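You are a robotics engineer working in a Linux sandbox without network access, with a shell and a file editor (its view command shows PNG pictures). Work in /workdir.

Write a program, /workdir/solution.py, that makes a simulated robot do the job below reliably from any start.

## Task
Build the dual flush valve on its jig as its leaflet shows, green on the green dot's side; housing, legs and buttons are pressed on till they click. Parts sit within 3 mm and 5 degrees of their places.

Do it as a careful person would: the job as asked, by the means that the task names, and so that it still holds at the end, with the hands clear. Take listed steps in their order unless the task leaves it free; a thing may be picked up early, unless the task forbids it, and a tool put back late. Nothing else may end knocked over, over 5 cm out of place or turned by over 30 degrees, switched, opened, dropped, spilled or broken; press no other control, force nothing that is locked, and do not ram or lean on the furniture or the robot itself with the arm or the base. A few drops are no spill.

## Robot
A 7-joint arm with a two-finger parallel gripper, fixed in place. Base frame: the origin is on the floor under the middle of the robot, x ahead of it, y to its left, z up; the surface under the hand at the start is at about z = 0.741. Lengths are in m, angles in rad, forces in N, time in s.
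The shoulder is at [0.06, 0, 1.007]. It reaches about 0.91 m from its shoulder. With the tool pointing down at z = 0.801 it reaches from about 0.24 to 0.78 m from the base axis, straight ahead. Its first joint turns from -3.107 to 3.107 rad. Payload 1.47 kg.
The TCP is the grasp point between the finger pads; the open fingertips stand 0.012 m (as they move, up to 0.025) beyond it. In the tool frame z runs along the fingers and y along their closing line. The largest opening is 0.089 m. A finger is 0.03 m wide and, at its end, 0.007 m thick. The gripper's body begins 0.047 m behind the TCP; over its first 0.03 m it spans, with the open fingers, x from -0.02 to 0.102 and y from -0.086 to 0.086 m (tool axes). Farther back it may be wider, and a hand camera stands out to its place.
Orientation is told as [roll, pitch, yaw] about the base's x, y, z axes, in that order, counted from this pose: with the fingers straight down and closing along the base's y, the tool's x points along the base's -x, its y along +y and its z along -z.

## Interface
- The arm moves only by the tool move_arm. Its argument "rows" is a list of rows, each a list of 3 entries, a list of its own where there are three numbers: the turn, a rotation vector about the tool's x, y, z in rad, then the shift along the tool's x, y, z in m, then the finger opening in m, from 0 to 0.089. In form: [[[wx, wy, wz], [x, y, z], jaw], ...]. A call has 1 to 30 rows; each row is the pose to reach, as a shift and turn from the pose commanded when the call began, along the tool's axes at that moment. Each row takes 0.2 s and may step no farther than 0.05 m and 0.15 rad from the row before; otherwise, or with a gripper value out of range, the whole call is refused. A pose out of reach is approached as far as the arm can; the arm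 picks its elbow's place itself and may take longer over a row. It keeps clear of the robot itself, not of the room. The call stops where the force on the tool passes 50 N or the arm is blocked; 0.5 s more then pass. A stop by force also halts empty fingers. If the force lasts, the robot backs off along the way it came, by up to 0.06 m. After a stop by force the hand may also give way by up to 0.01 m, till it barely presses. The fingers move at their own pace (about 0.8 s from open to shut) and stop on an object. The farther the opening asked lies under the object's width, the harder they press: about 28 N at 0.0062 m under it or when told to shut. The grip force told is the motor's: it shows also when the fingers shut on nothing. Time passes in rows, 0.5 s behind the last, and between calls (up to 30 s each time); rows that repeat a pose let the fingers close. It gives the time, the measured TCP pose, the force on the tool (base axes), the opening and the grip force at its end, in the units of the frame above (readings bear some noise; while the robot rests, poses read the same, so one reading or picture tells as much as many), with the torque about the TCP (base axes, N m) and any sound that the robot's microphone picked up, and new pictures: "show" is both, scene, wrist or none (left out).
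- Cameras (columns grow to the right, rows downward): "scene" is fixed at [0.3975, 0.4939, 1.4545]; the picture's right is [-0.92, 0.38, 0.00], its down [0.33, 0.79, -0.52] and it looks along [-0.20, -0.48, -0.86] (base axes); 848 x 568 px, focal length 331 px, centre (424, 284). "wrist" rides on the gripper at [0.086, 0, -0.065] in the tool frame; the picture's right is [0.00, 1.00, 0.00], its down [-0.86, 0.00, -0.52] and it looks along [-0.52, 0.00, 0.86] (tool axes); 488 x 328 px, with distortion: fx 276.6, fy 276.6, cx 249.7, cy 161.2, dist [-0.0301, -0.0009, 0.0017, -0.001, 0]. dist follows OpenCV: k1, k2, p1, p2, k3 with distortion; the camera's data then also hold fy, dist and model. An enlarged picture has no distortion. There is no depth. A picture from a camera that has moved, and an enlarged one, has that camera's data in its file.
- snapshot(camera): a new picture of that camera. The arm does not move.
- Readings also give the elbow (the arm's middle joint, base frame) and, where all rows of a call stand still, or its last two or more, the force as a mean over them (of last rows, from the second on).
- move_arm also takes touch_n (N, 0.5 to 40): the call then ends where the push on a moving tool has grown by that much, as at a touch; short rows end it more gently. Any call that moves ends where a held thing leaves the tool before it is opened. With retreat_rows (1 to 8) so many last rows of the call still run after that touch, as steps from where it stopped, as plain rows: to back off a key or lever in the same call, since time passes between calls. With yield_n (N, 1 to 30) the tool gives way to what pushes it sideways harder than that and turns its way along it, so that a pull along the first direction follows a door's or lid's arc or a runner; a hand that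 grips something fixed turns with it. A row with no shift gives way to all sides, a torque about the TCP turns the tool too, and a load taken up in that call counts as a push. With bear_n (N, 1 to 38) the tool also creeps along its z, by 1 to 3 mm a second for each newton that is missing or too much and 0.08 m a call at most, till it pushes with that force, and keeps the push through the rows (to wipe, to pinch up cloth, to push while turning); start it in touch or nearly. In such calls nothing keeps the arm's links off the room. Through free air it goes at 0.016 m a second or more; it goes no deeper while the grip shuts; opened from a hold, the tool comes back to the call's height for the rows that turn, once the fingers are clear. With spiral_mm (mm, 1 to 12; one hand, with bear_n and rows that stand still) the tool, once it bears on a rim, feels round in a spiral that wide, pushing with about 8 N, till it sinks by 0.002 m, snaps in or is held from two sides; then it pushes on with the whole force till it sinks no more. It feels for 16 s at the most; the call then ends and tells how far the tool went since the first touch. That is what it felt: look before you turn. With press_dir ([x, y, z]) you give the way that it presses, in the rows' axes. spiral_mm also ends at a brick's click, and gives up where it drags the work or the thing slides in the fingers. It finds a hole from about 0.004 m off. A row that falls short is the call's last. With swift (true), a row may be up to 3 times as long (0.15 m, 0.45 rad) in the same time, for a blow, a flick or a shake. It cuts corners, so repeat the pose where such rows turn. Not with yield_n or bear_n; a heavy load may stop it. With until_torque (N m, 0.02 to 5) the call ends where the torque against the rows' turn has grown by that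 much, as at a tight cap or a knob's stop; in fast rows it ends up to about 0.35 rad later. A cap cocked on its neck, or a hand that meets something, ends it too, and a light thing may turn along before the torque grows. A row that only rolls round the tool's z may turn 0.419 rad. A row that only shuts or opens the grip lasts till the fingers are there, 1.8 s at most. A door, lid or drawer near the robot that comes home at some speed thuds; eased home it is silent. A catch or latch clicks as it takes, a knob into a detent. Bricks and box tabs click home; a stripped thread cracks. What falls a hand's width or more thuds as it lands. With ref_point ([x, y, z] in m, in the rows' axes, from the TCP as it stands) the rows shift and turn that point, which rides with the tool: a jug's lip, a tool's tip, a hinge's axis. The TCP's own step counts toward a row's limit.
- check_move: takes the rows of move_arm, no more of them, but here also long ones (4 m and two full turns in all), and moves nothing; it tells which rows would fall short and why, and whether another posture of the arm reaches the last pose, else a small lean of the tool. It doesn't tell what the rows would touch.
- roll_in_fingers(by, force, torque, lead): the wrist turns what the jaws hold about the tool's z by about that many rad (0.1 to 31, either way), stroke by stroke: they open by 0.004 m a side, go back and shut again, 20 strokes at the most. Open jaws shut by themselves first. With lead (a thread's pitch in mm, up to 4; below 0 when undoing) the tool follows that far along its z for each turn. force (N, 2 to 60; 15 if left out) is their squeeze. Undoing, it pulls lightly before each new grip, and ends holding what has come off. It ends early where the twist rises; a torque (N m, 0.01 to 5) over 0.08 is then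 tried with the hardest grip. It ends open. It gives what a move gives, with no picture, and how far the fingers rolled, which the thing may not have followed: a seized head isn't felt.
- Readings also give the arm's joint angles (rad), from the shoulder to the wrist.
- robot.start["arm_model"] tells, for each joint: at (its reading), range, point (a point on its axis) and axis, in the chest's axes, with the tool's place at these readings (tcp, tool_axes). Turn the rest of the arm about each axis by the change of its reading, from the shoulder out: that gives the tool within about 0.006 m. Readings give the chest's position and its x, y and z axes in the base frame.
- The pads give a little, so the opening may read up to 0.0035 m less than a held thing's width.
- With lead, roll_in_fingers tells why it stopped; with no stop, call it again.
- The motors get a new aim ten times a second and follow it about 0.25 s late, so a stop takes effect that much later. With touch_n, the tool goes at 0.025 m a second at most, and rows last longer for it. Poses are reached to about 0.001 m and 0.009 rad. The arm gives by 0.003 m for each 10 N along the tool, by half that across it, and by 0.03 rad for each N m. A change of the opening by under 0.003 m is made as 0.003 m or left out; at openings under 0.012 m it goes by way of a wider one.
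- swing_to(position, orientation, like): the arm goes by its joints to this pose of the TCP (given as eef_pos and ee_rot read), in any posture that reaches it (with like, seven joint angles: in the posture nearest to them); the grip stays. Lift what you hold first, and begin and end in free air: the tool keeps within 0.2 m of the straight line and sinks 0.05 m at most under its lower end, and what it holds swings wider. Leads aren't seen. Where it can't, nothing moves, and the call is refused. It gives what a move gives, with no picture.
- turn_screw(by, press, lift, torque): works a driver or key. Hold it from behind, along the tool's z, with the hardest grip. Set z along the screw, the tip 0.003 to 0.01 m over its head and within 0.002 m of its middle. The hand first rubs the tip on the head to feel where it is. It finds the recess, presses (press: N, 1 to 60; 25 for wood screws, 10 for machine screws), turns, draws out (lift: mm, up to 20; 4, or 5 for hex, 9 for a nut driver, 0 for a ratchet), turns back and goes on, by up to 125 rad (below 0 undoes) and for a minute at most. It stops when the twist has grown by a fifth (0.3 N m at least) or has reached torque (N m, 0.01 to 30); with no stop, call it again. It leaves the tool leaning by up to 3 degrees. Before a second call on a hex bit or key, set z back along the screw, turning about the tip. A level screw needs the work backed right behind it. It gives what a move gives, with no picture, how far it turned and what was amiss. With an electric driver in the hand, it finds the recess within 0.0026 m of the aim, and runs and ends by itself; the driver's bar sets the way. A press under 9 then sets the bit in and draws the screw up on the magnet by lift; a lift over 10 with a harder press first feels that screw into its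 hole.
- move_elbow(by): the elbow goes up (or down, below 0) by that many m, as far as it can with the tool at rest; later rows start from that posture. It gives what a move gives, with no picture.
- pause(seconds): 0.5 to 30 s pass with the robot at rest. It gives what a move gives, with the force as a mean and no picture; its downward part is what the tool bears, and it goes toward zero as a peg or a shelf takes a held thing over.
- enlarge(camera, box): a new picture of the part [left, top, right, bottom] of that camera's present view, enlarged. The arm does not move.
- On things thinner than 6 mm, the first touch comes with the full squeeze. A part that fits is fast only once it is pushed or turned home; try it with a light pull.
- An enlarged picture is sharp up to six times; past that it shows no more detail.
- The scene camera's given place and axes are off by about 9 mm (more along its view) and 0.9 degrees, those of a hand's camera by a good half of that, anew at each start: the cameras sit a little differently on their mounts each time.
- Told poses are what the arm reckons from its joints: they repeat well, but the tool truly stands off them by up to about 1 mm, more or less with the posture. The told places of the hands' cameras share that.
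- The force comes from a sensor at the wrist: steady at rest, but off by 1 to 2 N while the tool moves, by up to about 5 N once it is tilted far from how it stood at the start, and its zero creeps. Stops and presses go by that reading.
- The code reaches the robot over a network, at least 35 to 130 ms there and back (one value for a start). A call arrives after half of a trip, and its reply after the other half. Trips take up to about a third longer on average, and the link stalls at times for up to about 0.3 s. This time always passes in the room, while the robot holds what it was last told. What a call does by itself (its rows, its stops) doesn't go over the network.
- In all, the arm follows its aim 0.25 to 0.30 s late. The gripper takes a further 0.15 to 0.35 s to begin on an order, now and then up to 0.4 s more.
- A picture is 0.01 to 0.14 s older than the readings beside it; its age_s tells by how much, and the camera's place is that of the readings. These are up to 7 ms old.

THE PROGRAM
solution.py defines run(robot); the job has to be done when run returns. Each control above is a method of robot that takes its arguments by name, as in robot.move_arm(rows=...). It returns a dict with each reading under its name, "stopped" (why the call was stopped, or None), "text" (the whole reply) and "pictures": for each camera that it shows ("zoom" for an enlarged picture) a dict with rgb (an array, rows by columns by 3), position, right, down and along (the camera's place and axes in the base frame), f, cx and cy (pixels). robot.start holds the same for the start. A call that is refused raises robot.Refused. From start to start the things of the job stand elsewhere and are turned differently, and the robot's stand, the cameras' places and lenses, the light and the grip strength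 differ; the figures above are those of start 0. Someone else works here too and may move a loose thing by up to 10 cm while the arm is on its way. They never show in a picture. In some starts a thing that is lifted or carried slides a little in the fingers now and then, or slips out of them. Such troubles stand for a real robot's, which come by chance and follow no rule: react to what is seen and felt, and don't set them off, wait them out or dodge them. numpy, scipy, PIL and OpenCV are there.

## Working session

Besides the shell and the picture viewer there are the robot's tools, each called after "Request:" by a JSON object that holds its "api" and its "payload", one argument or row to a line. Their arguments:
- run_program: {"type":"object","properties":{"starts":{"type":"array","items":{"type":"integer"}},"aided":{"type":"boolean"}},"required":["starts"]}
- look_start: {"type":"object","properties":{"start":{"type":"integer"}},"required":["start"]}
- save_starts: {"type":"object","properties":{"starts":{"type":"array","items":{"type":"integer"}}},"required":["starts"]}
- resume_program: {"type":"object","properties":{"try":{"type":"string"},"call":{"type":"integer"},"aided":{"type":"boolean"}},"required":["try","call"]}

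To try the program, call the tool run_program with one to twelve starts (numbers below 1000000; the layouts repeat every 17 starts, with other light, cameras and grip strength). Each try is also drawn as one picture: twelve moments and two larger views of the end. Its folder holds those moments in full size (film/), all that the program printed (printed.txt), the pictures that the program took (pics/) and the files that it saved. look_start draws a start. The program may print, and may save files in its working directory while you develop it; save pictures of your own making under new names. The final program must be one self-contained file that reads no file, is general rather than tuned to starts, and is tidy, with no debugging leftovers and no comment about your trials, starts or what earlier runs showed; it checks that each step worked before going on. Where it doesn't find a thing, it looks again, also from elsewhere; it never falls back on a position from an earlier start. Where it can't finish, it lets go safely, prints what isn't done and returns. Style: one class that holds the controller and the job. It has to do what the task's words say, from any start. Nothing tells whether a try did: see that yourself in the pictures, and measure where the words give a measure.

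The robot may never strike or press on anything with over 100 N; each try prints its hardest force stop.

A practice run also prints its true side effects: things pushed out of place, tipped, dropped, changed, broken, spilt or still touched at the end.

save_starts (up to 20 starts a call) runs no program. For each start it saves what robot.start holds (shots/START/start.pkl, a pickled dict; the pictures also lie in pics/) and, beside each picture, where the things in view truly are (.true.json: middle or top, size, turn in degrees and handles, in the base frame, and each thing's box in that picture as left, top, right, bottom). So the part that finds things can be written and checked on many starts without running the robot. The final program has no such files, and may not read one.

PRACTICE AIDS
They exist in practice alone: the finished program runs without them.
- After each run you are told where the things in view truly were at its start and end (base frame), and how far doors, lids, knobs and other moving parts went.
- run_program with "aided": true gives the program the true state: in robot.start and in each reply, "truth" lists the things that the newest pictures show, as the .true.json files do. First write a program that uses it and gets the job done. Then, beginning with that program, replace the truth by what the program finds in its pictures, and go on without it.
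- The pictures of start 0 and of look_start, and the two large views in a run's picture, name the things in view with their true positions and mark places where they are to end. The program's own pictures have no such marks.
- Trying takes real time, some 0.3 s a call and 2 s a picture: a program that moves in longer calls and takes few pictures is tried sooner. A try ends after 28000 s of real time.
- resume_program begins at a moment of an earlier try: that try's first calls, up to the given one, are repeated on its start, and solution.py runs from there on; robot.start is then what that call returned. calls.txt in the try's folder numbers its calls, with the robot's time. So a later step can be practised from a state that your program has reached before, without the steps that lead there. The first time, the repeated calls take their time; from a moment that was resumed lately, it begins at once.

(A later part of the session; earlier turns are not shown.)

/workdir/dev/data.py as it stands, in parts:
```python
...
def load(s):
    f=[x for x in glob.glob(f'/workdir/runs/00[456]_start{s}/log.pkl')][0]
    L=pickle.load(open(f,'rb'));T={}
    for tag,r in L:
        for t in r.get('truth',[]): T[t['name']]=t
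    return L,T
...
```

```bash
cd /workdir && cat src/3_vision.py
```

```text
# ---------------------------------------------------------------- vision

def make_view(picture):
    """A distortion-free picture with the camera's told pose; `pose` takes the calibrated one."""
    told = rigid(1000 * np.asarray(picture["position"]))
    told[:3, :3] = Rotation.from_matrix(np.c_[picture["right"], picture["down"], picture["along"]]).as_matrix()
    rgb = cv2.GaussianBlur(picture["rgb"].astype(np.float32), (0, 0), 0.7)
    image = 20 * np.sqrt(rgb + 10)
    grain = np.percentile(norm(np.diff(image, axis=1), axis=2), 40)
    return Record(rgb=rgb, image=image, grain=max(grain, 0.6), told=told, pose=told, f=picture["f"],
                  centre=np.array([picture["cx"], picture["cy"]]) - 0.5, blockers=[])


def stitch(pictures):
    """Joins enlarged pictures that were taken from one place."""
    f = pictures[0]["f"]
    lows = np.array([(-p["cx"] / p["f"], -p["cy"] / p["f"]) for p in pictures]) * f
    sizes = np.array([np.array(p["rgb"].shape[1::-1]) / p["f"] for p in pictures]) * f
    size = tuple(((lows + sizes).max(0) - lows.min(0)).astype(int))
    total = 1e-6
    for picture, low in zip(pictures, lows):
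        scale, rgb = f / picture["f"], picture["rgb"]
        weight = np.outer(np.bartlett(rgb.shape[0]), np.bartlett(rgb.shape[1]))[..., None]
        placing = np.c_[scale * np.eye(2), low - lows.min(0) + (scale - 1) / 2]
        total = total + cv2.warpAffine(np.dstack([rgb * weight, weight]), placing, size)
    cx, cy = -lows.min(0)
    return {**pictures[0], "rgb": total[..., :3] / total[..., 3:], "cx": cx, "cy": cy}


def project(view, points):
    local = carry(inv(view.pose), points)
    return local[..., :2] / np.maximum(local[..., 2:], 1) * view.f + view.centre


def in_picture(view, points):
    pixels = project(view, points)
    return ((pixels > 3) & (pixels < np.array(view.rgb.shape[1::-1]) - 4)).all(-1)


def sample(image, pixels):
    return cv2.remap(image, pixels.astype(np.float32), None, cv2.INTER_CUBIC, borderMode=cv2.BORDER_REPLICATE)


def edge_points(form, eye=None, pitch=1.5):
    """Points and tangents of a shape's edges; given an eye, also of its flanks' outline."""
    points, tangents, lines = [], [], list(form.lines)
    for x, y, z, radius in form.rings:
        ring = circle(x, y, z, radius, max(24, int(2 * np.pi * radius / pitch)))
        points.append(ring)
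        tangents.append(np.cross((0, 0, 1), ring - (x, y, z)) / radius)
    for x, y, radius, low, high in form.posts if eye is not None and not form.mirror else ():
        away = np.hypot(eye[0] - x, eye[1] - y)
        if high - low > 10 and away > radius + 10:
            for sign in (-1, 1):
                angle = np.arctan2(eye[1] - y, eye[0] - x) + sign * np.arccos(radius / away)
                at = (x + radius * np.cos(angle), y + radius * np.sin(angle))
                lines.append(((*at, low), (*at, high)))
    for start, end in np.array(lines, float):
        count = max(3, int(norm(end - start) / pitch))
        points.append(np.linspace(start, end, count + 2)[1:-1])
        tangents.append(np.tile(unit(end - start), (count, 1)))
    return np.vstack(points), np.vstack(tangents)


def hidden(form, pose, points, eye, margin):
    """Which points lie behind or in a shape's body, grown by margin, as seen from the eye."""
    points, eye = carry(inv(pose), points), carry(inv(pose), eye)
    rays = eye - points + 1e-9
    result = np.zeros(len(points), bool)
    for low, high in form.boxes:
        cuts = np.sort([(np.subtract(low, margin) - points) / rays, (np.add(high, margin) - points) / rays], axis=0)
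        result |= np.maximum(cuts[0].max(1), 0) < np.minimum(cuts[1].min(1), 1)
    for x, y, radius, low, high in form.posts:
        offsets, flat = points[:, :2] - (x, y), (rays[:, :2] ** 2).sum(1)
        middle = -(offsets * rays[:, :2]).sum(1) / flat
        half = np.sqrt(np.maximum(middle ** 2 - ((offsets ** 2).sum(1) - (radius + margin) ** 2) / flat, 0))
        cuts = np.sort((np.array([[low - margin], [high + margin]]) - points[:, 2]) / rays[:, 2], axis=0)
        result |= np.maximum(np.maximum(cuts[0], middle - half), 0) < np.minimum(np.minimum(cuts[1], middle + half), 1)
    return result


def in_sight(view, points, others=()):
    seen = in_picture(view, points)
    for form, pose in [*view.blockers, *others]:
        seen &= ~hidden(form, pose, points, view.pose[:3, 3], 1.0)
    return seen


def edge_profiles(view, form, pose, reach, others=()):
    """The picture's contrast across each visible edge point, out to reach on either side."""
    eye = view.pose[:3, 3]
    points, tangents = edge_points(form, carry(inv(pose), eye))
    points, tangents = carry(pose, points), tangents @ pose[:3, :3].T
    facing = ~hidden(form, pose, points, eye, -0.3)
    seen = facing & in_sight(view, points, others)
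    if seen.sum() < 8:
        return None
    points, tangents = points[seen], tangents[seen]
    normals = unit(np.cross(tangents, points - eye))
    pixel = np.median((points - eye) @ view.pose[:3, 2]) / view.f
    count = int(2 * reach / pixel) + 6
    offsets = np.arange(-count, count + 1) * pixel / 2
    across = points[:, None] + offsets[:, None] * normals[:, None]
    strips = sum(sample(view.image, project(view, across + step * pixel * tangents[:, None])) for step in (-1, 0, 1))
    contrast = norm(strips[:, 2:] - strips[:, :-2], axis=2) / (3 * view.grain)
    return Record(points=points, normals=normals, offsets=offsets[1:-1], contrast=contrast, pixel=pixel,
                  share=seen.sum() / facing.sum())


def nearest_edges(profiles, window):
    """For each edge point: the offset of the likeliest edge in the picture, and the trust in it."""
    before, peak, after = profiles.contrast[:, :-2], profiles.contrast[:, 1:-1], profiles.contrast[:, 2:]
    offsets = profiles.offsets[1:-1] + profiles.pixel / 4 * np.clip(
        (after - before) / np.maximum(2 * peak - before - after, 1e-6), -1, 1)
    window = max(window, 0.8 * profiles.pixel)
    trust = ((peak >= before) & (peak > after)) * peak ** 2 / (peak ** 2 + 12) * np.exp(-(offsets / window) ** 2 / 2)
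    best = np.arange(len(trust)), trust.argmax(1)
    return offsets[best], trust[best]


def leverage(profiles, frame):
    """How far each edge point moves across its edge for each shift and turn of the frame."""
    points, normals = carry(inv(frame), profiles.points), profiles.normals @ frame[:3, :3]
    return np.c_[normals, np.cross(points, normals)]


def nudged(pose, frame, change):
    return frame @ rigid(change[:3], change[3:]) @ inv(frame) @ pose


def coarse_change(view, form, pose, frame, spans, others):
    """The change of pose within +-spans at which the edges meet the most contrast."""
    first = edge_profiles(view, form, pose, 0, others)
    if first is None:
        return np.zeros(6)
    levers = leverage(first, frame)
    profiles = edge_profiles(view, form, pose, (np.abs(levers) @ spans).max(), others)
    counts = np.minimum(np.abs(levers).max(0) * spans / max(0.35, 0.7 * first.pixel), 14).astype(int)
    changes = np.array(list(product(*(np.arange(-n, n + 1) / max(n, 1) * s for n, s in zip(counts, spans)))))
    strength = ndimage.gaussian_filter1d(profiles.contrast / (profiles.contrast + 8), 0.4 / first.pixel, axis=1)
    scores = np.zeros(len(changes))
    for lever, row in zip(levers, strength):
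        scores += row[np.rint(changes @ lever * 2 / first.pixel).astype(int) + len(row) // 2]
    return changes[np.argmax(scores * (1 - 0.03 * ((changes / (spans + 1e-9)) ** 2).sum(1)))]


def fit(views, form, pose, spans, spreads, frame=None, others=()):
    """Fits a shape to pictures.

    The search covers +-spans and is then refined, held to the first guess by the spreads; both are
    shifts and turns of the frame. Gives the pose, the share of the visible edges that the pictures
    bear out (support) and the share of the edges that is visible.
    """
    frame = pose if frame is None else frame
    total = coarse_change(views[0], form, pose, frame, np.array(spans, float), others)
    prior = np.diag(1 / np.maximum(spreads, 1e-5) ** 2)
    support = share = 0.0
    for window in (0.8, 0.6, 0.4, 0.3, 0.3):
        moved, moved_frame = nudged(pose, frame, total), nudged(frame, frame, total)
        found = [p for p in (edge_profiles(view, form, moved, 2 * window, others) for view in views) if p]
        if not found:
            return Record(pose=pose, support=0.0, share=0.0)
        normal, right, trusts = prior.copy(), -prior @ total, []
        for profiles in found:
            offsets, trust = nearest_edges(profiles, window)
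            levers = leverage(profiles, moved_frame)
            weighted = levers.T * trust / (0.2 + profiles.pixel) ** 2
            normal += weighted @ levers
            right += weighted @ offsets
            trusts.append(trust)
        total = total + np.linalg.solve(normal, right)
        support, share = np.concatenate(trusts).mean(), max(p.share for p in found)
    return Record(pose=nudged(pose, frame, total), support=support, share=share)


def spot_colours(view, points, others=()):
    points = points[in_sight(view, points, others)]
    return sample(view.rgb, project(view, points)[None])[0] + 4 if len(points) else None


def colours_agree(view, form, pose, white, others=()):
    for colour, points in form.spots.items():
        rgb = spot_colours(view, carry(pose, points), others)
        if rgb is not None:
            red, green, blue = np.log(np.maximum(rgb, 1) / white).T
            tints = np.median(red - green), np.median(blue - green)
            if not all(low <= tint <= high for tint, (low, high) in zip(tints, COLOURS[colour])):
                return False
    return True


def proposals(view, form, foot, yaws, count, cell=1.25):
    """Likely upright poses of a shape at a given height: its level edges are correlated with the picture."""
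    rows, columns = view.rgb.shape[:2]
    corners = np.c_[(np.array(list(product((0, columns), (0, rows)))) - view.centre) / view.f, np.ones(4)]
    rays, eye = corners @ view.pose[:3, :3].T, view.pose[:3, 3]
    ground = upright((*eye[:2], foot), np.arctan2(view.pose[1, 0], view.pose[0, 0]))
    seen = np.clip(carry(inv(ground), eye + rays * (foot - eye[2]) / np.minimum(rays[:, 2:], -0.1)), -480, 480)
    axes = [low + cell * np.arange(fft.next_fast_len(int((high - low) / cell) + 2))
            for low, high in zip(seen.min(0)[:2], seen.max(0)[:2])]
    x, y = np.meshgrid(*axes)
    points, tangents = edge_points(form, pitch=cell)
    points, tangents = points[points[:, 2] > 2], tangents[points[:, 2] > 2]
    levels, spectra = np.round(points[:, 2] / 4), {}
    for level in np.unique(levels):
        plane = carry(ground, np.dstack([x, y, np.full(x.shape, points[levels == level, 2].mean())]))
        flat = sample(view.image, project(view, plane))
        field = ((np.gradient(flat, axis=1) + 1j * np.gradient(flat, axis=0)) ** 2).sum(2)
        spectra[level] = fft.fft2(field / (np.abs(field) + (7 * view.grain) ** 2) * in_picture(view, plane))
    best, best_yaw = np.zeros(x.shape), np.zeros(x.shape)
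    for yaw in yaws:
        cells = np.rint(carry(upright((0, 0, 0), yaw), points) / cell).astype(int)
        slants = -((tangents[:, 0] + 1j * tangents[:, 1]) * np.exp(1j * yaw)) ** 2 / len(points)
        spectrum = 0
        for level, picture in spectra.items():
            template, at = np.zeros(x.shape, np.complex64), levels == level
            np.add.at(template, (cells[at, 1] % x.shape[0], cells[at, 0] % x.shape[1]), slants[at])
            spectrum = spectrum + picture * np.conj(fft.fft2(template))
        score = fft.ifft2(spectrum).real
        best_yaw[score > best] = yaw
        best = np.maximum(best, score)
    peaks = np.flatnonzero((best == ndimage.maximum_filter(best, 13)) & (best > 0.18))
    peaks = peaks[np.argsort(-best.flat[peaks])[:count]]
    return [ground @ upright((x.flat[i], y.flat[i], 0), best_yaw.flat[i]) for i in peaks]


def detect(view, form, table, white, height_span=0):
    """The fits of an upright thing that a picture bears out in outline and colour, best first."""
    length = max((abs(start[0]) for start, _ in form.lines), default=0)
    turn = 4 / length if length else 0
    yaws, halves = (np.arange(0, np.pi, turn), (0, np.pi)) if length else ([0], [0])
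    spans = np.array([3, 3, height_span, 0, 0, turn])
    fits = [fit([view], form, pose @ upright((0, 0, 0), half), spans, 3 * spans)
            for pose in proposals(view, form, table, yaws, 8) for half in halves]
    fits = [f for f in fits if f.support > 0.45 and f.share > 0.6 and colours_agree(view, form, f.pose, white)]
    return sorted(fits, key=lambda f: -f.support)


def find_leaflet(views, jig):
    """The pose behind the jig at which the leaflet's outline parts bright paper from its surroundings."""
    points, tangents = edge_points(SHAPES["leaflet"], pitch=15)
    inward = np.cross(unit(np.cross(tangents[0], tangents[len(tangents) // 2])), tangents)
    places = np.array(list(product(range(-330, 60, 4), range(165, 260, 3), [0])))
    best = Record(pose=None, support=0.0)
    for yaw in np.arange(-0.2, 0.21, 0.02):
        steps, counts = 0, 0
        for view in views:
            inner, outer = (carry(jig, carry(upright((0, 0, 0), yaw), points + side * inward) + places[:, None])
                            for side in (4, -4))
            bright, dim = (np.maximum(sample(view.rgb, project(view, at)).min(2), 1) for at in (inner, outer))
            seen = in_picture(view, outer)
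            steps, counts = steps + (np.clip(2 * np.log(bright / dim), -1, 1) * seen).sum(1), counts + seen.sum(1)
        scores = steps / (counts + 20)
        if scores.max() > best.support:
            best = Record(pose=jig @ upright(places[scores.argmax()], yaw), support=scores.max())
    return best


def solve_mount(jig, jig_views, finger_views):
    """One step towards the camera's true place on the hand, and the jig's pose, from pictures of both."""
    normal = np.diag(1 / np.array([8, 8, 8, 0.015, 0.015, 0.015, 50, 50, 50, 0.001, 0.001, 1]) ** 2)
    right, supports = np.zeros(12), []
    for view, form, pose in [(v, SHAPES["jig"], jig) for v in jig_views] + [
            (v, finger_edges(v.opening), v.tool) for v in finger_views]:
        seen = fit([view], form, pose, (6, 6, 6, 0, 0, 0), (20, 20, 20, 0.03, 0.03, 0.03))
        supports.append(seen.support)
        if seen.support > 0.5:
            profiles = edge_profiles(view, form, seen.pose, 1)
            offsets, trust = nearest_edges(profiles, 0.3)
            offsets += ((profiles.points - carry(pose @ inv(seen.pose), profiles.points)) * profiles.normals).sum(1)
            levers = np.c_[-leverage(profiles, view.pose), leverage(profiles, jig) * (pose is jig)]
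            weighted = levers.T * trust / (0.2 + profiles.pixel) ** 2 * (0.2 if pose is jig else 1)
            normal += weighted @ levers
            right += weighted @ offsets
    step = np.linalg.solve(normal, right)
    return rigid(step[:3], step[3:6]), jig @ rigid(step[6:9], step[9:]), supports
```

```bash
cd /workdir && cat dev/explore2.py dev/core.py dev/data.py dev/t6.py dev/t7.py dev/mont.py
```

```text
import numpy as np, pickle
from scipy.spatial.transform import Rotation as Rot
R0=np.diag([-1.,1,-1])
def wrap(a): return (a+np.pi)%(2*np.pi)-np.pi
def tool(yaw,pitch=0.): return Rot.from_euler('z',yaw).as_matrix()@Rot.from_euler('y',pitch).as_matrix()@R0
az=lambda q: np.arctan2(q[1],q[0]-.06)
class X:
    def __init__(s,robot):
        s.r=robot; s.log=[]; s.T={}; s.take(robot.start,'start'); s.jaw=0.089; s.cp=s.p.copy(); s.cR=s.R.copy()
    def take(s,r,tag):
        s.log.append((tag,dict(r)))
        for t in r.get('truth',[]): s.T[t['name']]=t
        if 'eef_pos' in r:
            s.last=r; s.p=np.array(r['eef_pos']); s.R=Rot.from_euler('xyz',r['ee_rot']).as_matrix()@R0
        return r
    def go(s,p,yaw,pitch=0.,jaw=None,tag='',**kw):
        if jaw is not None: s.jaw=jaw
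        p=np.array(p,float); _,p0,y0=Rot.from_matrix(s.cR@R0).as_euler('xyz')
        w0=wrap(y0-az(s.p)-np.pi)
        q7=s.last['joint angles'][6]
        if abs(w0+q7)>np.pi: w0-=2*np.pi*np.sign(w0)
        w1=wrap(yaw-az(p)-np.pi)
        dy=w1-w0+az(p)-az(s.p)
        n=int(max(np.linalg.norm(p-s.cp)/.04,(abs(dy)+abs(pitch-p0))/.13,1)+.999)
        P=[(s.cp+(p-s.cp)*(i+1)/n,tool(y0+dy*(i+1)/n,p0+(pitch-p0)*(i+1)/n)) for i in range(n)]
        P+=P[-1:]*(2 if jaw is None else 7)
        while P:
            c,P=P[:20],P[20:]
            rows=[[Rot.from_matrix(s.cR.T@R).as_rotvec().tolist(),(s.cR.T@(q-s.cp)).tolist(),s.jaw] for q,R in c]
            r=s.take(s.r.move_arm(rows=rows,**kw),tag); s.cp,s.cR=c[-1]
        s.out.write(f"{tag} err {np.round((s.p-p)*1000,1)} {np.round(Rot.from_matrix(s.R@tool(yaw,pitch).T).as_rotvec()*1000,1)} q {r['joint angles']} {r['stopped']} t {r['time_s']} {r['wrist_force']}\n")
        if r['stopped']: s.cp=s.p.copy(); s.out.write(r['text']+'\n')
        return r
    def zoom(s,box,tag,cam='wrist'):
        try: return s.take(s.r.enlarge(camera=cam,box=box),tag)
        except s.r.Refused as e: print('refused',e)
    def survey(s,a,tag,quad):
        u=np.array([np.cos(a),np.sin(a)])
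        s.go(np.r_[[.06,0]+.54*u,1.13],a+np.pi,.544,tag=tag)
        s.zoom([0,0,488,328],tag+' full')
        if quad:
            for b in ([0,0,250,168],[238,0,488,168],[0,160,250,328],[238,160,488,328]): s.zoom(b,tag+' quad')
def run(robot):
    s=X(robot); s.out=open('log.txt','w')
    s.go(np.r_[s.p[:2],1.09],0,tag="up")
    a0=az(s.p)
    for d in (0,.6,-.6,1.2):
        s.survey(a0+d,'sweep',False)
        if 'valve base' in s.T: break
    b=s.T['valve base']; z0=b['foot_top_z'][0]; c=np.array(b['centre'][:2]); jy=np.radians(b['yaw'])
    for d in (-.55,0,.55):
        s.survey(az(c)+d,'survey',True)
    s.go(np.r_[c,1.06],jy,tag='over')
    for h,k,j in ((.15,0,0.),(.2,-.5,.03),(.15,-1,.06),(.27,-1.25,.089)):
        s.go(np.r_[c,z0+max(h,.2)],jy+k*np.pi,tag='jig',jaw=j)
        s.go(np.r_[c,z0+h],jy+k*np.pi,tag='jig')
        s.zoom([0,0,488,328],'jig full')
        s.zoom([90,30,410,245] if h<.2 else [125,30,375,198],'jig zoom')
        s.zoom([190,165,310,246] if j<.01 else [130,160,370,322] if j<.07 else [80,100,420,328],'fingers')
        if h<.2: s.go(np.r_[c,z0+.2],jy+k*np.pi,tag='jig')
    s.go(np.r_[c,z0+.2],jy-np.pi,tag='touch',jaw=0.)
    s.go(np.r_[c,z0+.112],jy-np.pi,tag='touch')
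    s.go(np.r_[c,z0+.095],jy-np.pi,tag='touch',touch_n=3)
    s.take(robot.pause(seconds=1),'touched')
    s.go(np.r_[c,z0+.112],jy-np.pi,tag='after')
    s.go(np.r_[c,z0+.2],jy-np.pi,tag='after')
    s.go(np.r_[c,z0+.112],jy-np.pi,tag='after')
    pickle.dump(s.log,open('log.pkl','wb')); s.out.close()
import glob
exec(compile(''.join(open(f).read() for f in sorted(glob.glob('/workdir/src/[0-9]_*.py'))),'core_all','exec'))
np.set_printoptions(precision=2,suppress=True,linewidth=170)
def draw(view,items,scale=1):
    im=cv2.resize(np.clip(view.rgb,0,255).astype(np.uint8),None,fx=scale,fy=scale,interpolation=cv2.INTER_CUBIC)
    for form,pose,*o in items:
        p=edge_profiles(view,form,pose,0,*o)
        if p:
            for u in (project(view,p.points)+.5)*scale-.5: cv2.circle(im,tuple(np.rint(u).astype(int)),0 if scale<2 else 1,(255,0,255),-1)
    return im
def model_residuals(form,obs,win=.5):
    "obs: list of (view,pose[,others])"
    import copy
    for ring in form.rings:
        f=copy.copy(form);f.rings=[ring];f.lines=[];f.mirror=True;A=[];D=[];W=[]
        for v,pose,*o in obs:
            p=edge_profiles(v,f,pose,2*win,*o)
            if not p: continue
            d,w=nearest_edges(p,win);n=p.normals@pose[:3,:3];P=carry(inv(pose),p.points)-ring[:3]
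            A.append(np.c_[n,(unit(P)*n).sum(1)]);D.append(d);W.append(w)
        if not A: print(ring,'unseen');continue
        A,D,W=np.vstack(A),np.concatenate(D),np.concatenate(W)
        x=np.linalg.solve((A.T*W)@A+np.eye(4)*.5,(A.T*W)@D)
        print(ring,'->',np.array(ring)+x,'w %.2f rms %.2f'%(W.mean(),np.sqrt((W*(D-A@x)**2).sum()/W.sum())))
    for line in form.lines:
        f=copy.copy(form);f.rings=[];f.lines=[line];f.mirror=True;A=[];D=[];W=[]
        for v,pose,*o in obs:
            p=edge_profiles(v,f,pose,2*win,*o)
            if not p: continue
            d,w=nearest_edges(p,win);A.append(p.normals@pose[:3,:3]);D.append(d);W.append(w)
        if not A: print(line,'unseen');continue
        A,D,W=np.vstack(A),np.concatenate(D),np.concatenate(W)
        x=np.linalg.solve((A.T*W)@A+np.eye(3)*.5,(A.T*W)@D)
        print(np.array(line).ravel(),'shift',x,'w %.2f rms %.2f'%(W.mean(),np.sqrt((W*(D-A@x)**2).sum()/W.sum())))
import pickle,glob,numpy as np
def load(s):
    f=[x for x in glob.glob(f'/workdir/runs/00[456]_start{s}/log.pkl')][0]
    L=pickle.load(open(f,'rb'));T={}
    for tag,r in L:
        for t in r.get('truth',[]): T[t['name']]=t
    return L,T
def views(s):
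    import core as c
    L,T=load(s);V=[];last=None;M=[]
    for tag,r in L:
        if 'eef_pos' in r: last=r
        if 'zoom' in r.get('pictures',{}):
            v=c.make_view(r['pictures']['zoom']);v.tag=tag;v.jaw=last['grip_width']*1000
            v.tool=c.rigid(np.array(last['eef_pos'])*1000);v.tool[:3,:3]=c.Rotation.from_euler('xyz',last['ee_rot']).as_matrix()@np.diag([-1,1,-1])
            V.append(v)
    mount,fix,pose=pickle.load(open('/workdir/dev/cal.pkl','rb'))[s]
    for v in V: v.tool=v.told@c.inv(mount);v.blockers=[(c.hand_shape(v.jaw),v.tool)];v.pose=v.told@fix
    return V,T,pose,L
def stitched(s):
    import core as c
    V,T,pose,L=views(s);P=[r['pictures']['zoom'] for t,r in L if t=='survey quad'];out=[]
    for k,w in enumerate([v for v in V if v.tag=='survey full']):
        v=c.make_view(c.stitch(P[4*k:4*k+4]));v.pose=w.pose;v.blockers=w.blockers;out.append(v)
    return out,T,pose,L
from core import *
from data import *
import time
cal=pickle.load(open('cal.pkl','rb'));J=SHAPES['jig']
for s in range(17):
    V,T,pose,L=views(s);fix=np.eye(4)
    F=[v for v in V if v.tag=='fingers'][1:3]
    for v in F: v.blockers=[]
    for v in V: v.pose=v.told
    v=F[0];p=v.tool
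    for span in (18,6):
        f=fit([v],finger_edges(v.jaw),p,(span,span,span,0,0,0),(20,20,20,0,0,0));p=f.pose
    fix=inv(v.told)@v.tool@inv(p)@v.told;f0=twist(fix)[:3]
    for v in V: v.pose=v.told@fix;v.opening=v.jaw
    sv=[v for v in V if v.tag=='survey full'][1]
    pose=detect(sv,'jig',740,np.ones(3),2)
    if not pose: print(s,'nojig');pose=cal[s][2]
    else: pose=pose[0].pose
    for it in range(3):
        st,pose,sup=solve_mount(pose,[v for v in V if v.tag=='jig zoom']+[sv],F);fix=fix@st
        for v in V: v.pose=v.told@fix
    b=T['valve base'];tz=[r['eef_pos'][2] for t,r in L if t=='touched'][0]*1000-24.2-80
    white=np.median(spot_colours(sv,carry(pose,J.spots['white'])),0)
    print(s,f0.round(1),'fix',(twist(fix)*[1,1,1,1e3,1e3,1e3]).round(1),'err',(pose[:3,3]-np.r_[b['centre'][:2],b['foot_top_z'][0]]*1000).round(1),'tz %.2f'%(pose[2,3]-tz),(pose[:2,2]*1e3).round(1),'%.2f'%min(sup),white.round())
    cal[s]=(cal[s][0],fix,pose)
pickle.dump(cal,open('cal.pkl','wb'))
from core import *
from data import *
import time,sys
NM={'seal ring':'seal ring','plunger':'plunger tube','float':'yellow float','ring weight':'ring weight','housing':'valve housing','block':'drilled block','bridge':'black bridge','bezel':'button bezel','green button':'large flush button','blue button':'small flush button'}
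kind=sys.argv[1];J=SHAPES['jig']
for s in map(int,sys.argv[2:]):
    V,T,pose,L=stitched(s);t0=time.time()
    sv=V[1]
    white=np.median(spot_colours(sv,carry(pose,J.spots['white'])),0);o=[]
    for n,tn in NM.items():
        t=T[tn];good=[0];bad=[(0,0)]
        for v in V:
            for f in detect(v,SHAPES[n],pose[2,3],white):
                ok=norm(f.pose[:2,3]-np.array(t['centre'][:2])*1000)<5 and (not SHAPES[n].lines or abs(wrap((yaw_of(f.pose)-np.radians(t['yaw']))*(2 if n=='block' else 1)))<.1)
                if ok: good.append(f.support)
                else: bad.append((f.support,'flip' if norm(f.pose[:2,3]-np.array(t['centre'][:2])*1000)<5 else str(carry(inv(pose),f.pose[:3,3])[:2].round())))
        b=max(bad)
        o.append(f'{n[:5]} {max(good)*100:.0f}'+(f'/{b[0]*100:.0f}{b[1]}' if b[0]>max(good)-.12 and b[0] else ''))
    f=find_leaflet(V,pose);o.append(f'LEAF {f.support:.2f} {(f.pose[:2,3]-np.array(T["leaflet"]["centre"][:2])*1000).round()} {np.degrees(yaw_of(f.pose))-T["leaflet"]["yaw"]:.0f}')
    print(s,'%.0fs'%(time.time()-t0),' '.join(o),flush=True)
import cv2, numpy as np
def montage(ims,path,cols=3,w=560,labels=None):
    out=[]
    h=int(w*ims[0].shape[0]/ims[0].shape[1])
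    for i,im in enumerate(ims):
        im=cv2.resize(np.ascontiguousarray(im),(w,h),interpolation=cv2.INTER_AREA if w<im.shape[1] else cv2.INTER_CUBIC)
        if labels: cv2.putText(im,str(labels[i]),(3,14),0,.45,(255,255,0),1)
        out.append(im)
    while len(out)%cols: out.append(np.zeros_like(out[0]))
    M=np.vstack([np.hstack(out[i:i+cols]) for i in range(0,len(out),cols)])
    cv2.imwrite(path,M[...,::-1])
```

View /workdir/start0/pics/000_scene.png

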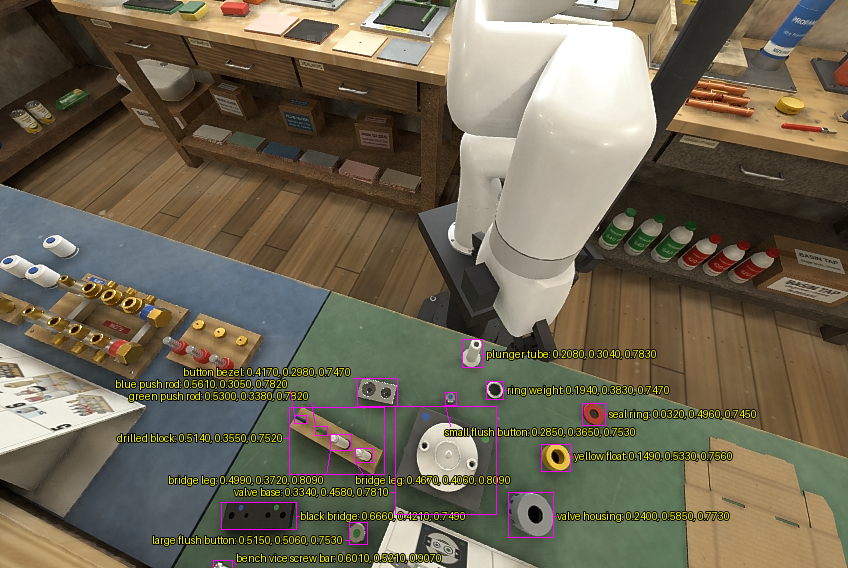

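View /workdir/dev/leaf.png

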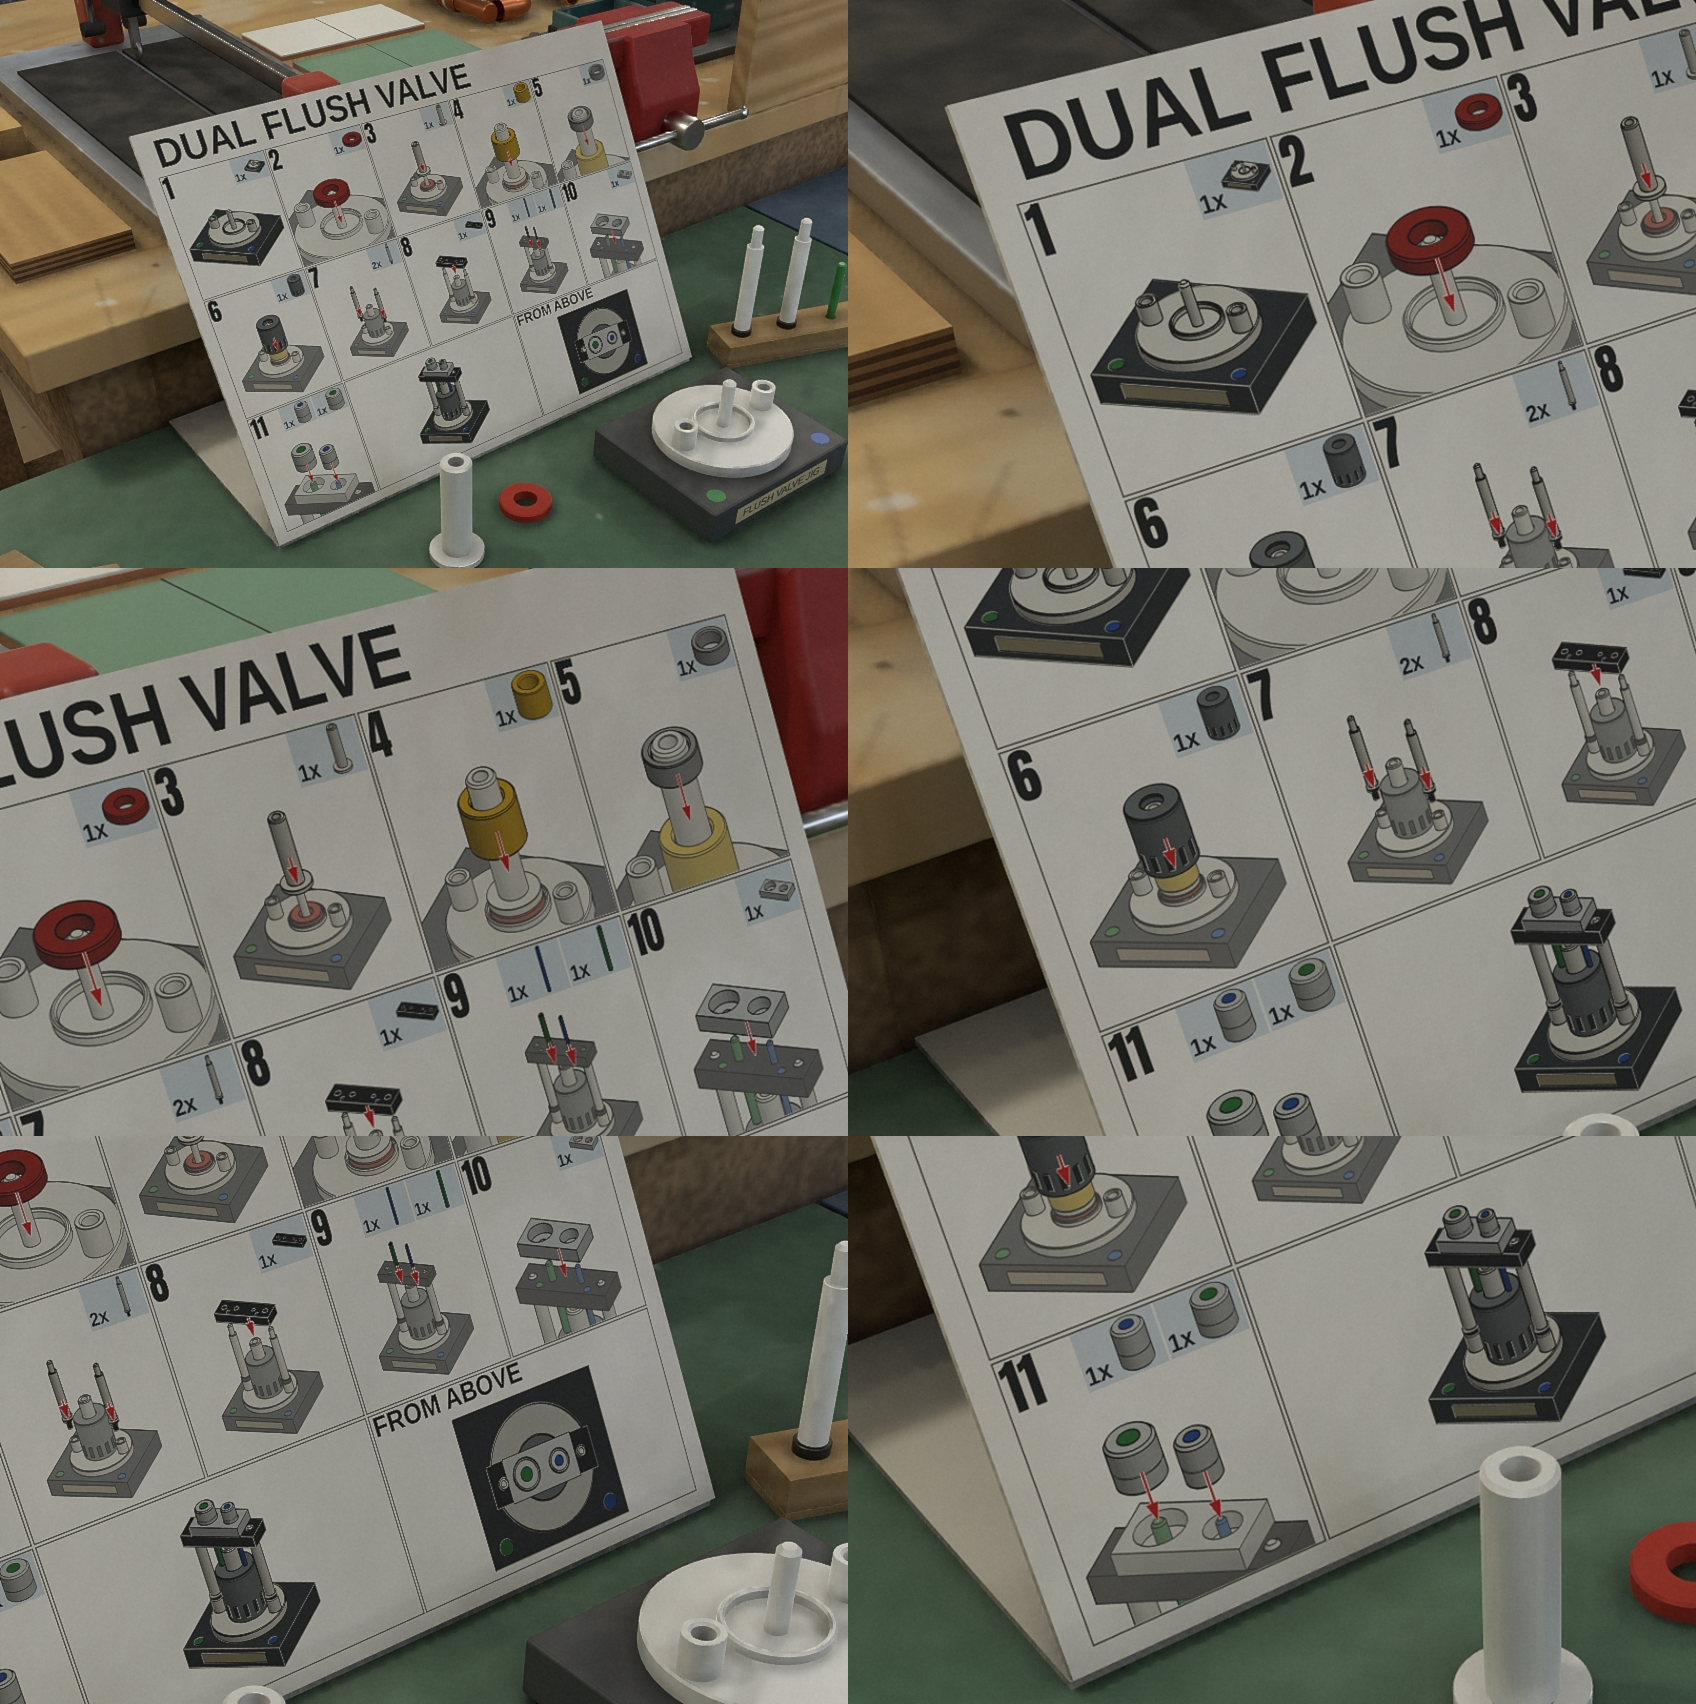

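```bash
cd /workdir && ls runs | head -50; ls runs/006_start9 runs/006_start9/film; cat runs/006_start9/calls.txt | head -20; cat dev/tab.py; python3 -c "
import sys; sys.path.insert(0,'dev')
from data import *
L,T=load(9)
for k,v in T.items(): print(v)
print(L[0][1]['arm_model'])
"
```

```text
002_start6
003_start6
004_start1
005_start0
005_start2
005_start3
005_start4
005_start5
005_start6
005_start7
005_start8
006_start10
006_start11
006_start12
006_start13
006_start14
006_start15
006_start16
006_start9
runs/006_start9:
calls.txt
film
film.png
log.pkl
log.txt
pics
printed.txt
solution.py

runs/006_start9/film:
00_0s.png
01_6s.png
02_13s.png
03_20s.png
04_26s.png
05_32s.png
06_32s.png
07_38s.png
08_43s.png
09_50s.png
10_56s.png
11_57s.png
1 1.2 s move_arm
2 5.8 s move_arm
3 7.5 s move_arm
4 7.5 s enlarge
5 10.2 s move_arm
6 10.3 s enlarge
7 10.3 s enlarge
8 10.4 s enlarge
9 10.5 s enlarge
10 10.6 s enlarge
11 13.2 s move_arm
12 13.3 s enlarge
13 13.4 s enlarge
14 13.5 s enlarge
15 13.6 s enlarge
16 13.7 s enlarge
17 16.3 s move_arm
18 16.4 s enlarge
19 16.4 s enlarge
20 16.5 s enlarge
import json,numpy as np
for s in range(17):
    T={}
    for c in ('scene','wrist'):
        for t in json.load(open(f'shots/{s}/pics/000_{c}.true.json'))['things']:
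            T[(t['name'],tuple(t.get('centre',t.get('top',[0,0,0]))))]=t
    b=[t for t in T.values() if t['name']=='valve base'][0]
    print(s,'base',b['centre'],b['yaw'],len(T))
    a=np.radians(b['yaw']);R=np.array([[np.cos(a),np.sin(a)],[-np.sin(a),np.cos(a)]])
    o=[]
    for t in T.values():
        if t is b: continue
        d=R@(np.array(t['centre'][:2])-b['centre'][:2])
        o.append(f"{t['name'].replace(' ','')[:9]}({d[0]*1000:.0f},{d[1]*1000:.0f};r{np.hypot(t['centre'][0]-.06,t['centre'][1]):.2f})")
    print('   ',' '.join(o))
{'name': 'seal ring', 'centre': [0.185, 0.276, 0.754], 'size': [0.039, 0.039, 0.008], 'yaw': -71.0, 'tilt': 0, 'foot_top_z': [0.75, 0.758]}
{'name': 'plunger tube', 'centre': [0.139, 0.548, 0.793], 'size': [0.039, 0.039, 0.085], 'yaw': 148.0, 'tilt': 0, 'foot_top_z': [0.75, 0.835]}
{'name': 'yellow float', 'centre': [0.21, 0.608, 0.765], 'size': [0.041, 0.041, 0.03], 'yaw': -1.0, 'tilt': 0, 'foot_top_z': [0.75, 0.78]}
{'name': 'ring weight', 'centre': [0.34, 0.215, 0.756], 'size': [0.033, 0.033, 0.012], 'yaw': -165.0, 'tilt': 0, 'foot_top_z': [0.75, 0.762]}
{'name': 'black bridge', 'centre': [0.487, 0.268, 0.758], 'size': [0.112, 0.036, 0.016], 'yaw': -131.0, 'tilt': 0, 'foot_top_z': [0.75, 0.766]}
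{'name': 'green push rod', 'centre': [0.584, 0.135, 0.791], 'size': [0.008, 0.008, 0.073], 'yaw': -52.0, 'tilt': 0, 'foot_top_z': [0.755, 0.828]}
{'name': 'blue push rod', 'centre': [0.612, 0.099, 0.791], 'size': [0.006, 0.006, 0.073], 'yaw': -52.0, 'tilt': 0, 'foot_top_z': [0.755, 0.828]}
{'name': 'button bezel', 'centre': [0.295, 0.291, 0.756], 'size': [0.074, 0.038, 0.013], 'yaw': -148.0, 'tilt': 0, 'foot_top_z': [0.75, 0.763]}
{'name': 'valve housing', 'centre': [0.072, 0.404, 0.782], 'size': [0.055, 0.055, 0.065], 'yaw': -96.0, 'tilt': 0, 'foot_top_z': [0.75, 0.815]}
{'name': 'bridge leg', 'centre': [0.556, 0.172, 0.818], 'size': [0.018, 0.018, 0.12], 'yaw': -52.0, 'tilt': 0, 'foot_top_z': [0.758, 0.878]}
{'name': 'large flush button', 'centre': [0.65, 0.204, 0.762], 'size': [0.027, 0.027, 0.024], 'yaw': 59.0, 'tilt': 0, 'foot_top_z': [0.75, 0.774]}
{'name': 'small flush button', 'centre': [0.614, 0.323, 0.762], 'size': [0.02, 0.02, 0.024], 'yaw': -117.0, 'tilt': 0, 'foot_top_z': [0.75, 0.774]}
{'name': 'valve base', 'centre': [0.417, 0.359, 0.79], 'size': [0.15, 0.13, 0.08], 'yaw': -45.0, 'tilt': 0, 'foot_top_z': [0.75, 0.83]}
{'name': 'bench vice screw bar', 'centre': [0.688, 0.404, 0.916], 'handles': [[0.686, 0.403, 0.916]], 'moves': 'turns', 'axis': [-0.7, -0.71, 0.0], 'pivot': [0.699, 0.416, 0.916], 'now': 0.0, 'shut_open': [0.0, 200.0]}
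{'name': 'leaflet', 'centre': [0.438, 0.607, 0.883], 'size': [0.42, 0.193, 0.265], 'yaw': -47.0, 'tilt': 0, 'foot_top_z': [0.75, 1.015]}
{'name': 'bench vice jaw', 'centre': [0.74, 0.457, 0.94], 'moves': 'slides', 'axis': [-0.7, -0.71, 0.0], 'now': 0.0, 'shut_open': [0.0, 0.08]}
{'name': 'drilled block', 'centre': [0.57, 0.154, 0.761], 'size': [0.18, 0.04, 0.023], 'yaw': -52.0, 'tilt': 0, 'foot_top_z': [0.75, 0.773]}
{'name': 'flow meter', 'centre': [0.751, 0.018, 0.791], 'size': [0.026, 0.026, 0.072], 'yaw': -45.0, 'tilt': 0, 'foot_top_z': [0.755, 0.827]}
{'name': 'brown spares box right side', 'centre': [0.076, 0.641, 0.751], 'moves': 'turns', 'axis': [-0.7, -0.71, 0.0], 'pivot': [0.06, 0.657, 0.751], 'now': -0.0, 'shut_open': [90.0, 0.0]}
{'name': 'brown spares box right front ear', 'centre': [0.011, 0.576, 0.751], 'handles': [[-0.007, 0.563, 0.751]], 'moves': 'turns', 'axis': [-0.71, 0.7, 0.0], 'pivot': [0.032, 0.595, 0.751], 'now': -0.0, 'shut_open': [90.0, 0.0]}
{'at': [0.77021, -0.08098, 0.00175, 1.8586, -0.00017, 1.36485, -2.37033], 'range': [[-3.05433, 3.05433], [-2.02458, 2.05949], [-3.05433, 3.05433], [-0.05236, 3.15905], [-3.05433, 3.05433], [-1.65806, 3.10669], [-3.05433, 3.05433]], 'point': [[0.06, 0.0, 0.0], [0.06, 0.0, 0.0], [0.043, -0.0165, 0.292], [0.0805, 0.02, 0.2963], [0.332, 0.2649, 0.3018], [0.332, 0.2649, 0.3018], [0.3865, 0.3179, 0.2047]], 'axis': [[0.0, 0.0, 1.0], [-0.6963, 0.7177, 0.0], [-0.0581, -0.0563, 0.9967], [-0.6976, 0.7165, -0.0001], [0.7013, 0.6827, -0.2053], [-0.6976, 0.7165, -0.0003], [-0.0005, -0.0008, -1.0]], 'slides': [False, False, False, False, False, False, False], 'tcp': [0.3864, 0.3177, 0.0549], 'tool_axes': [[-1.0, -0.0008, 0.0005], [-0.0008, 1.0, -0.0008], [-0.0005, -0.0008, -1.0]]}
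```

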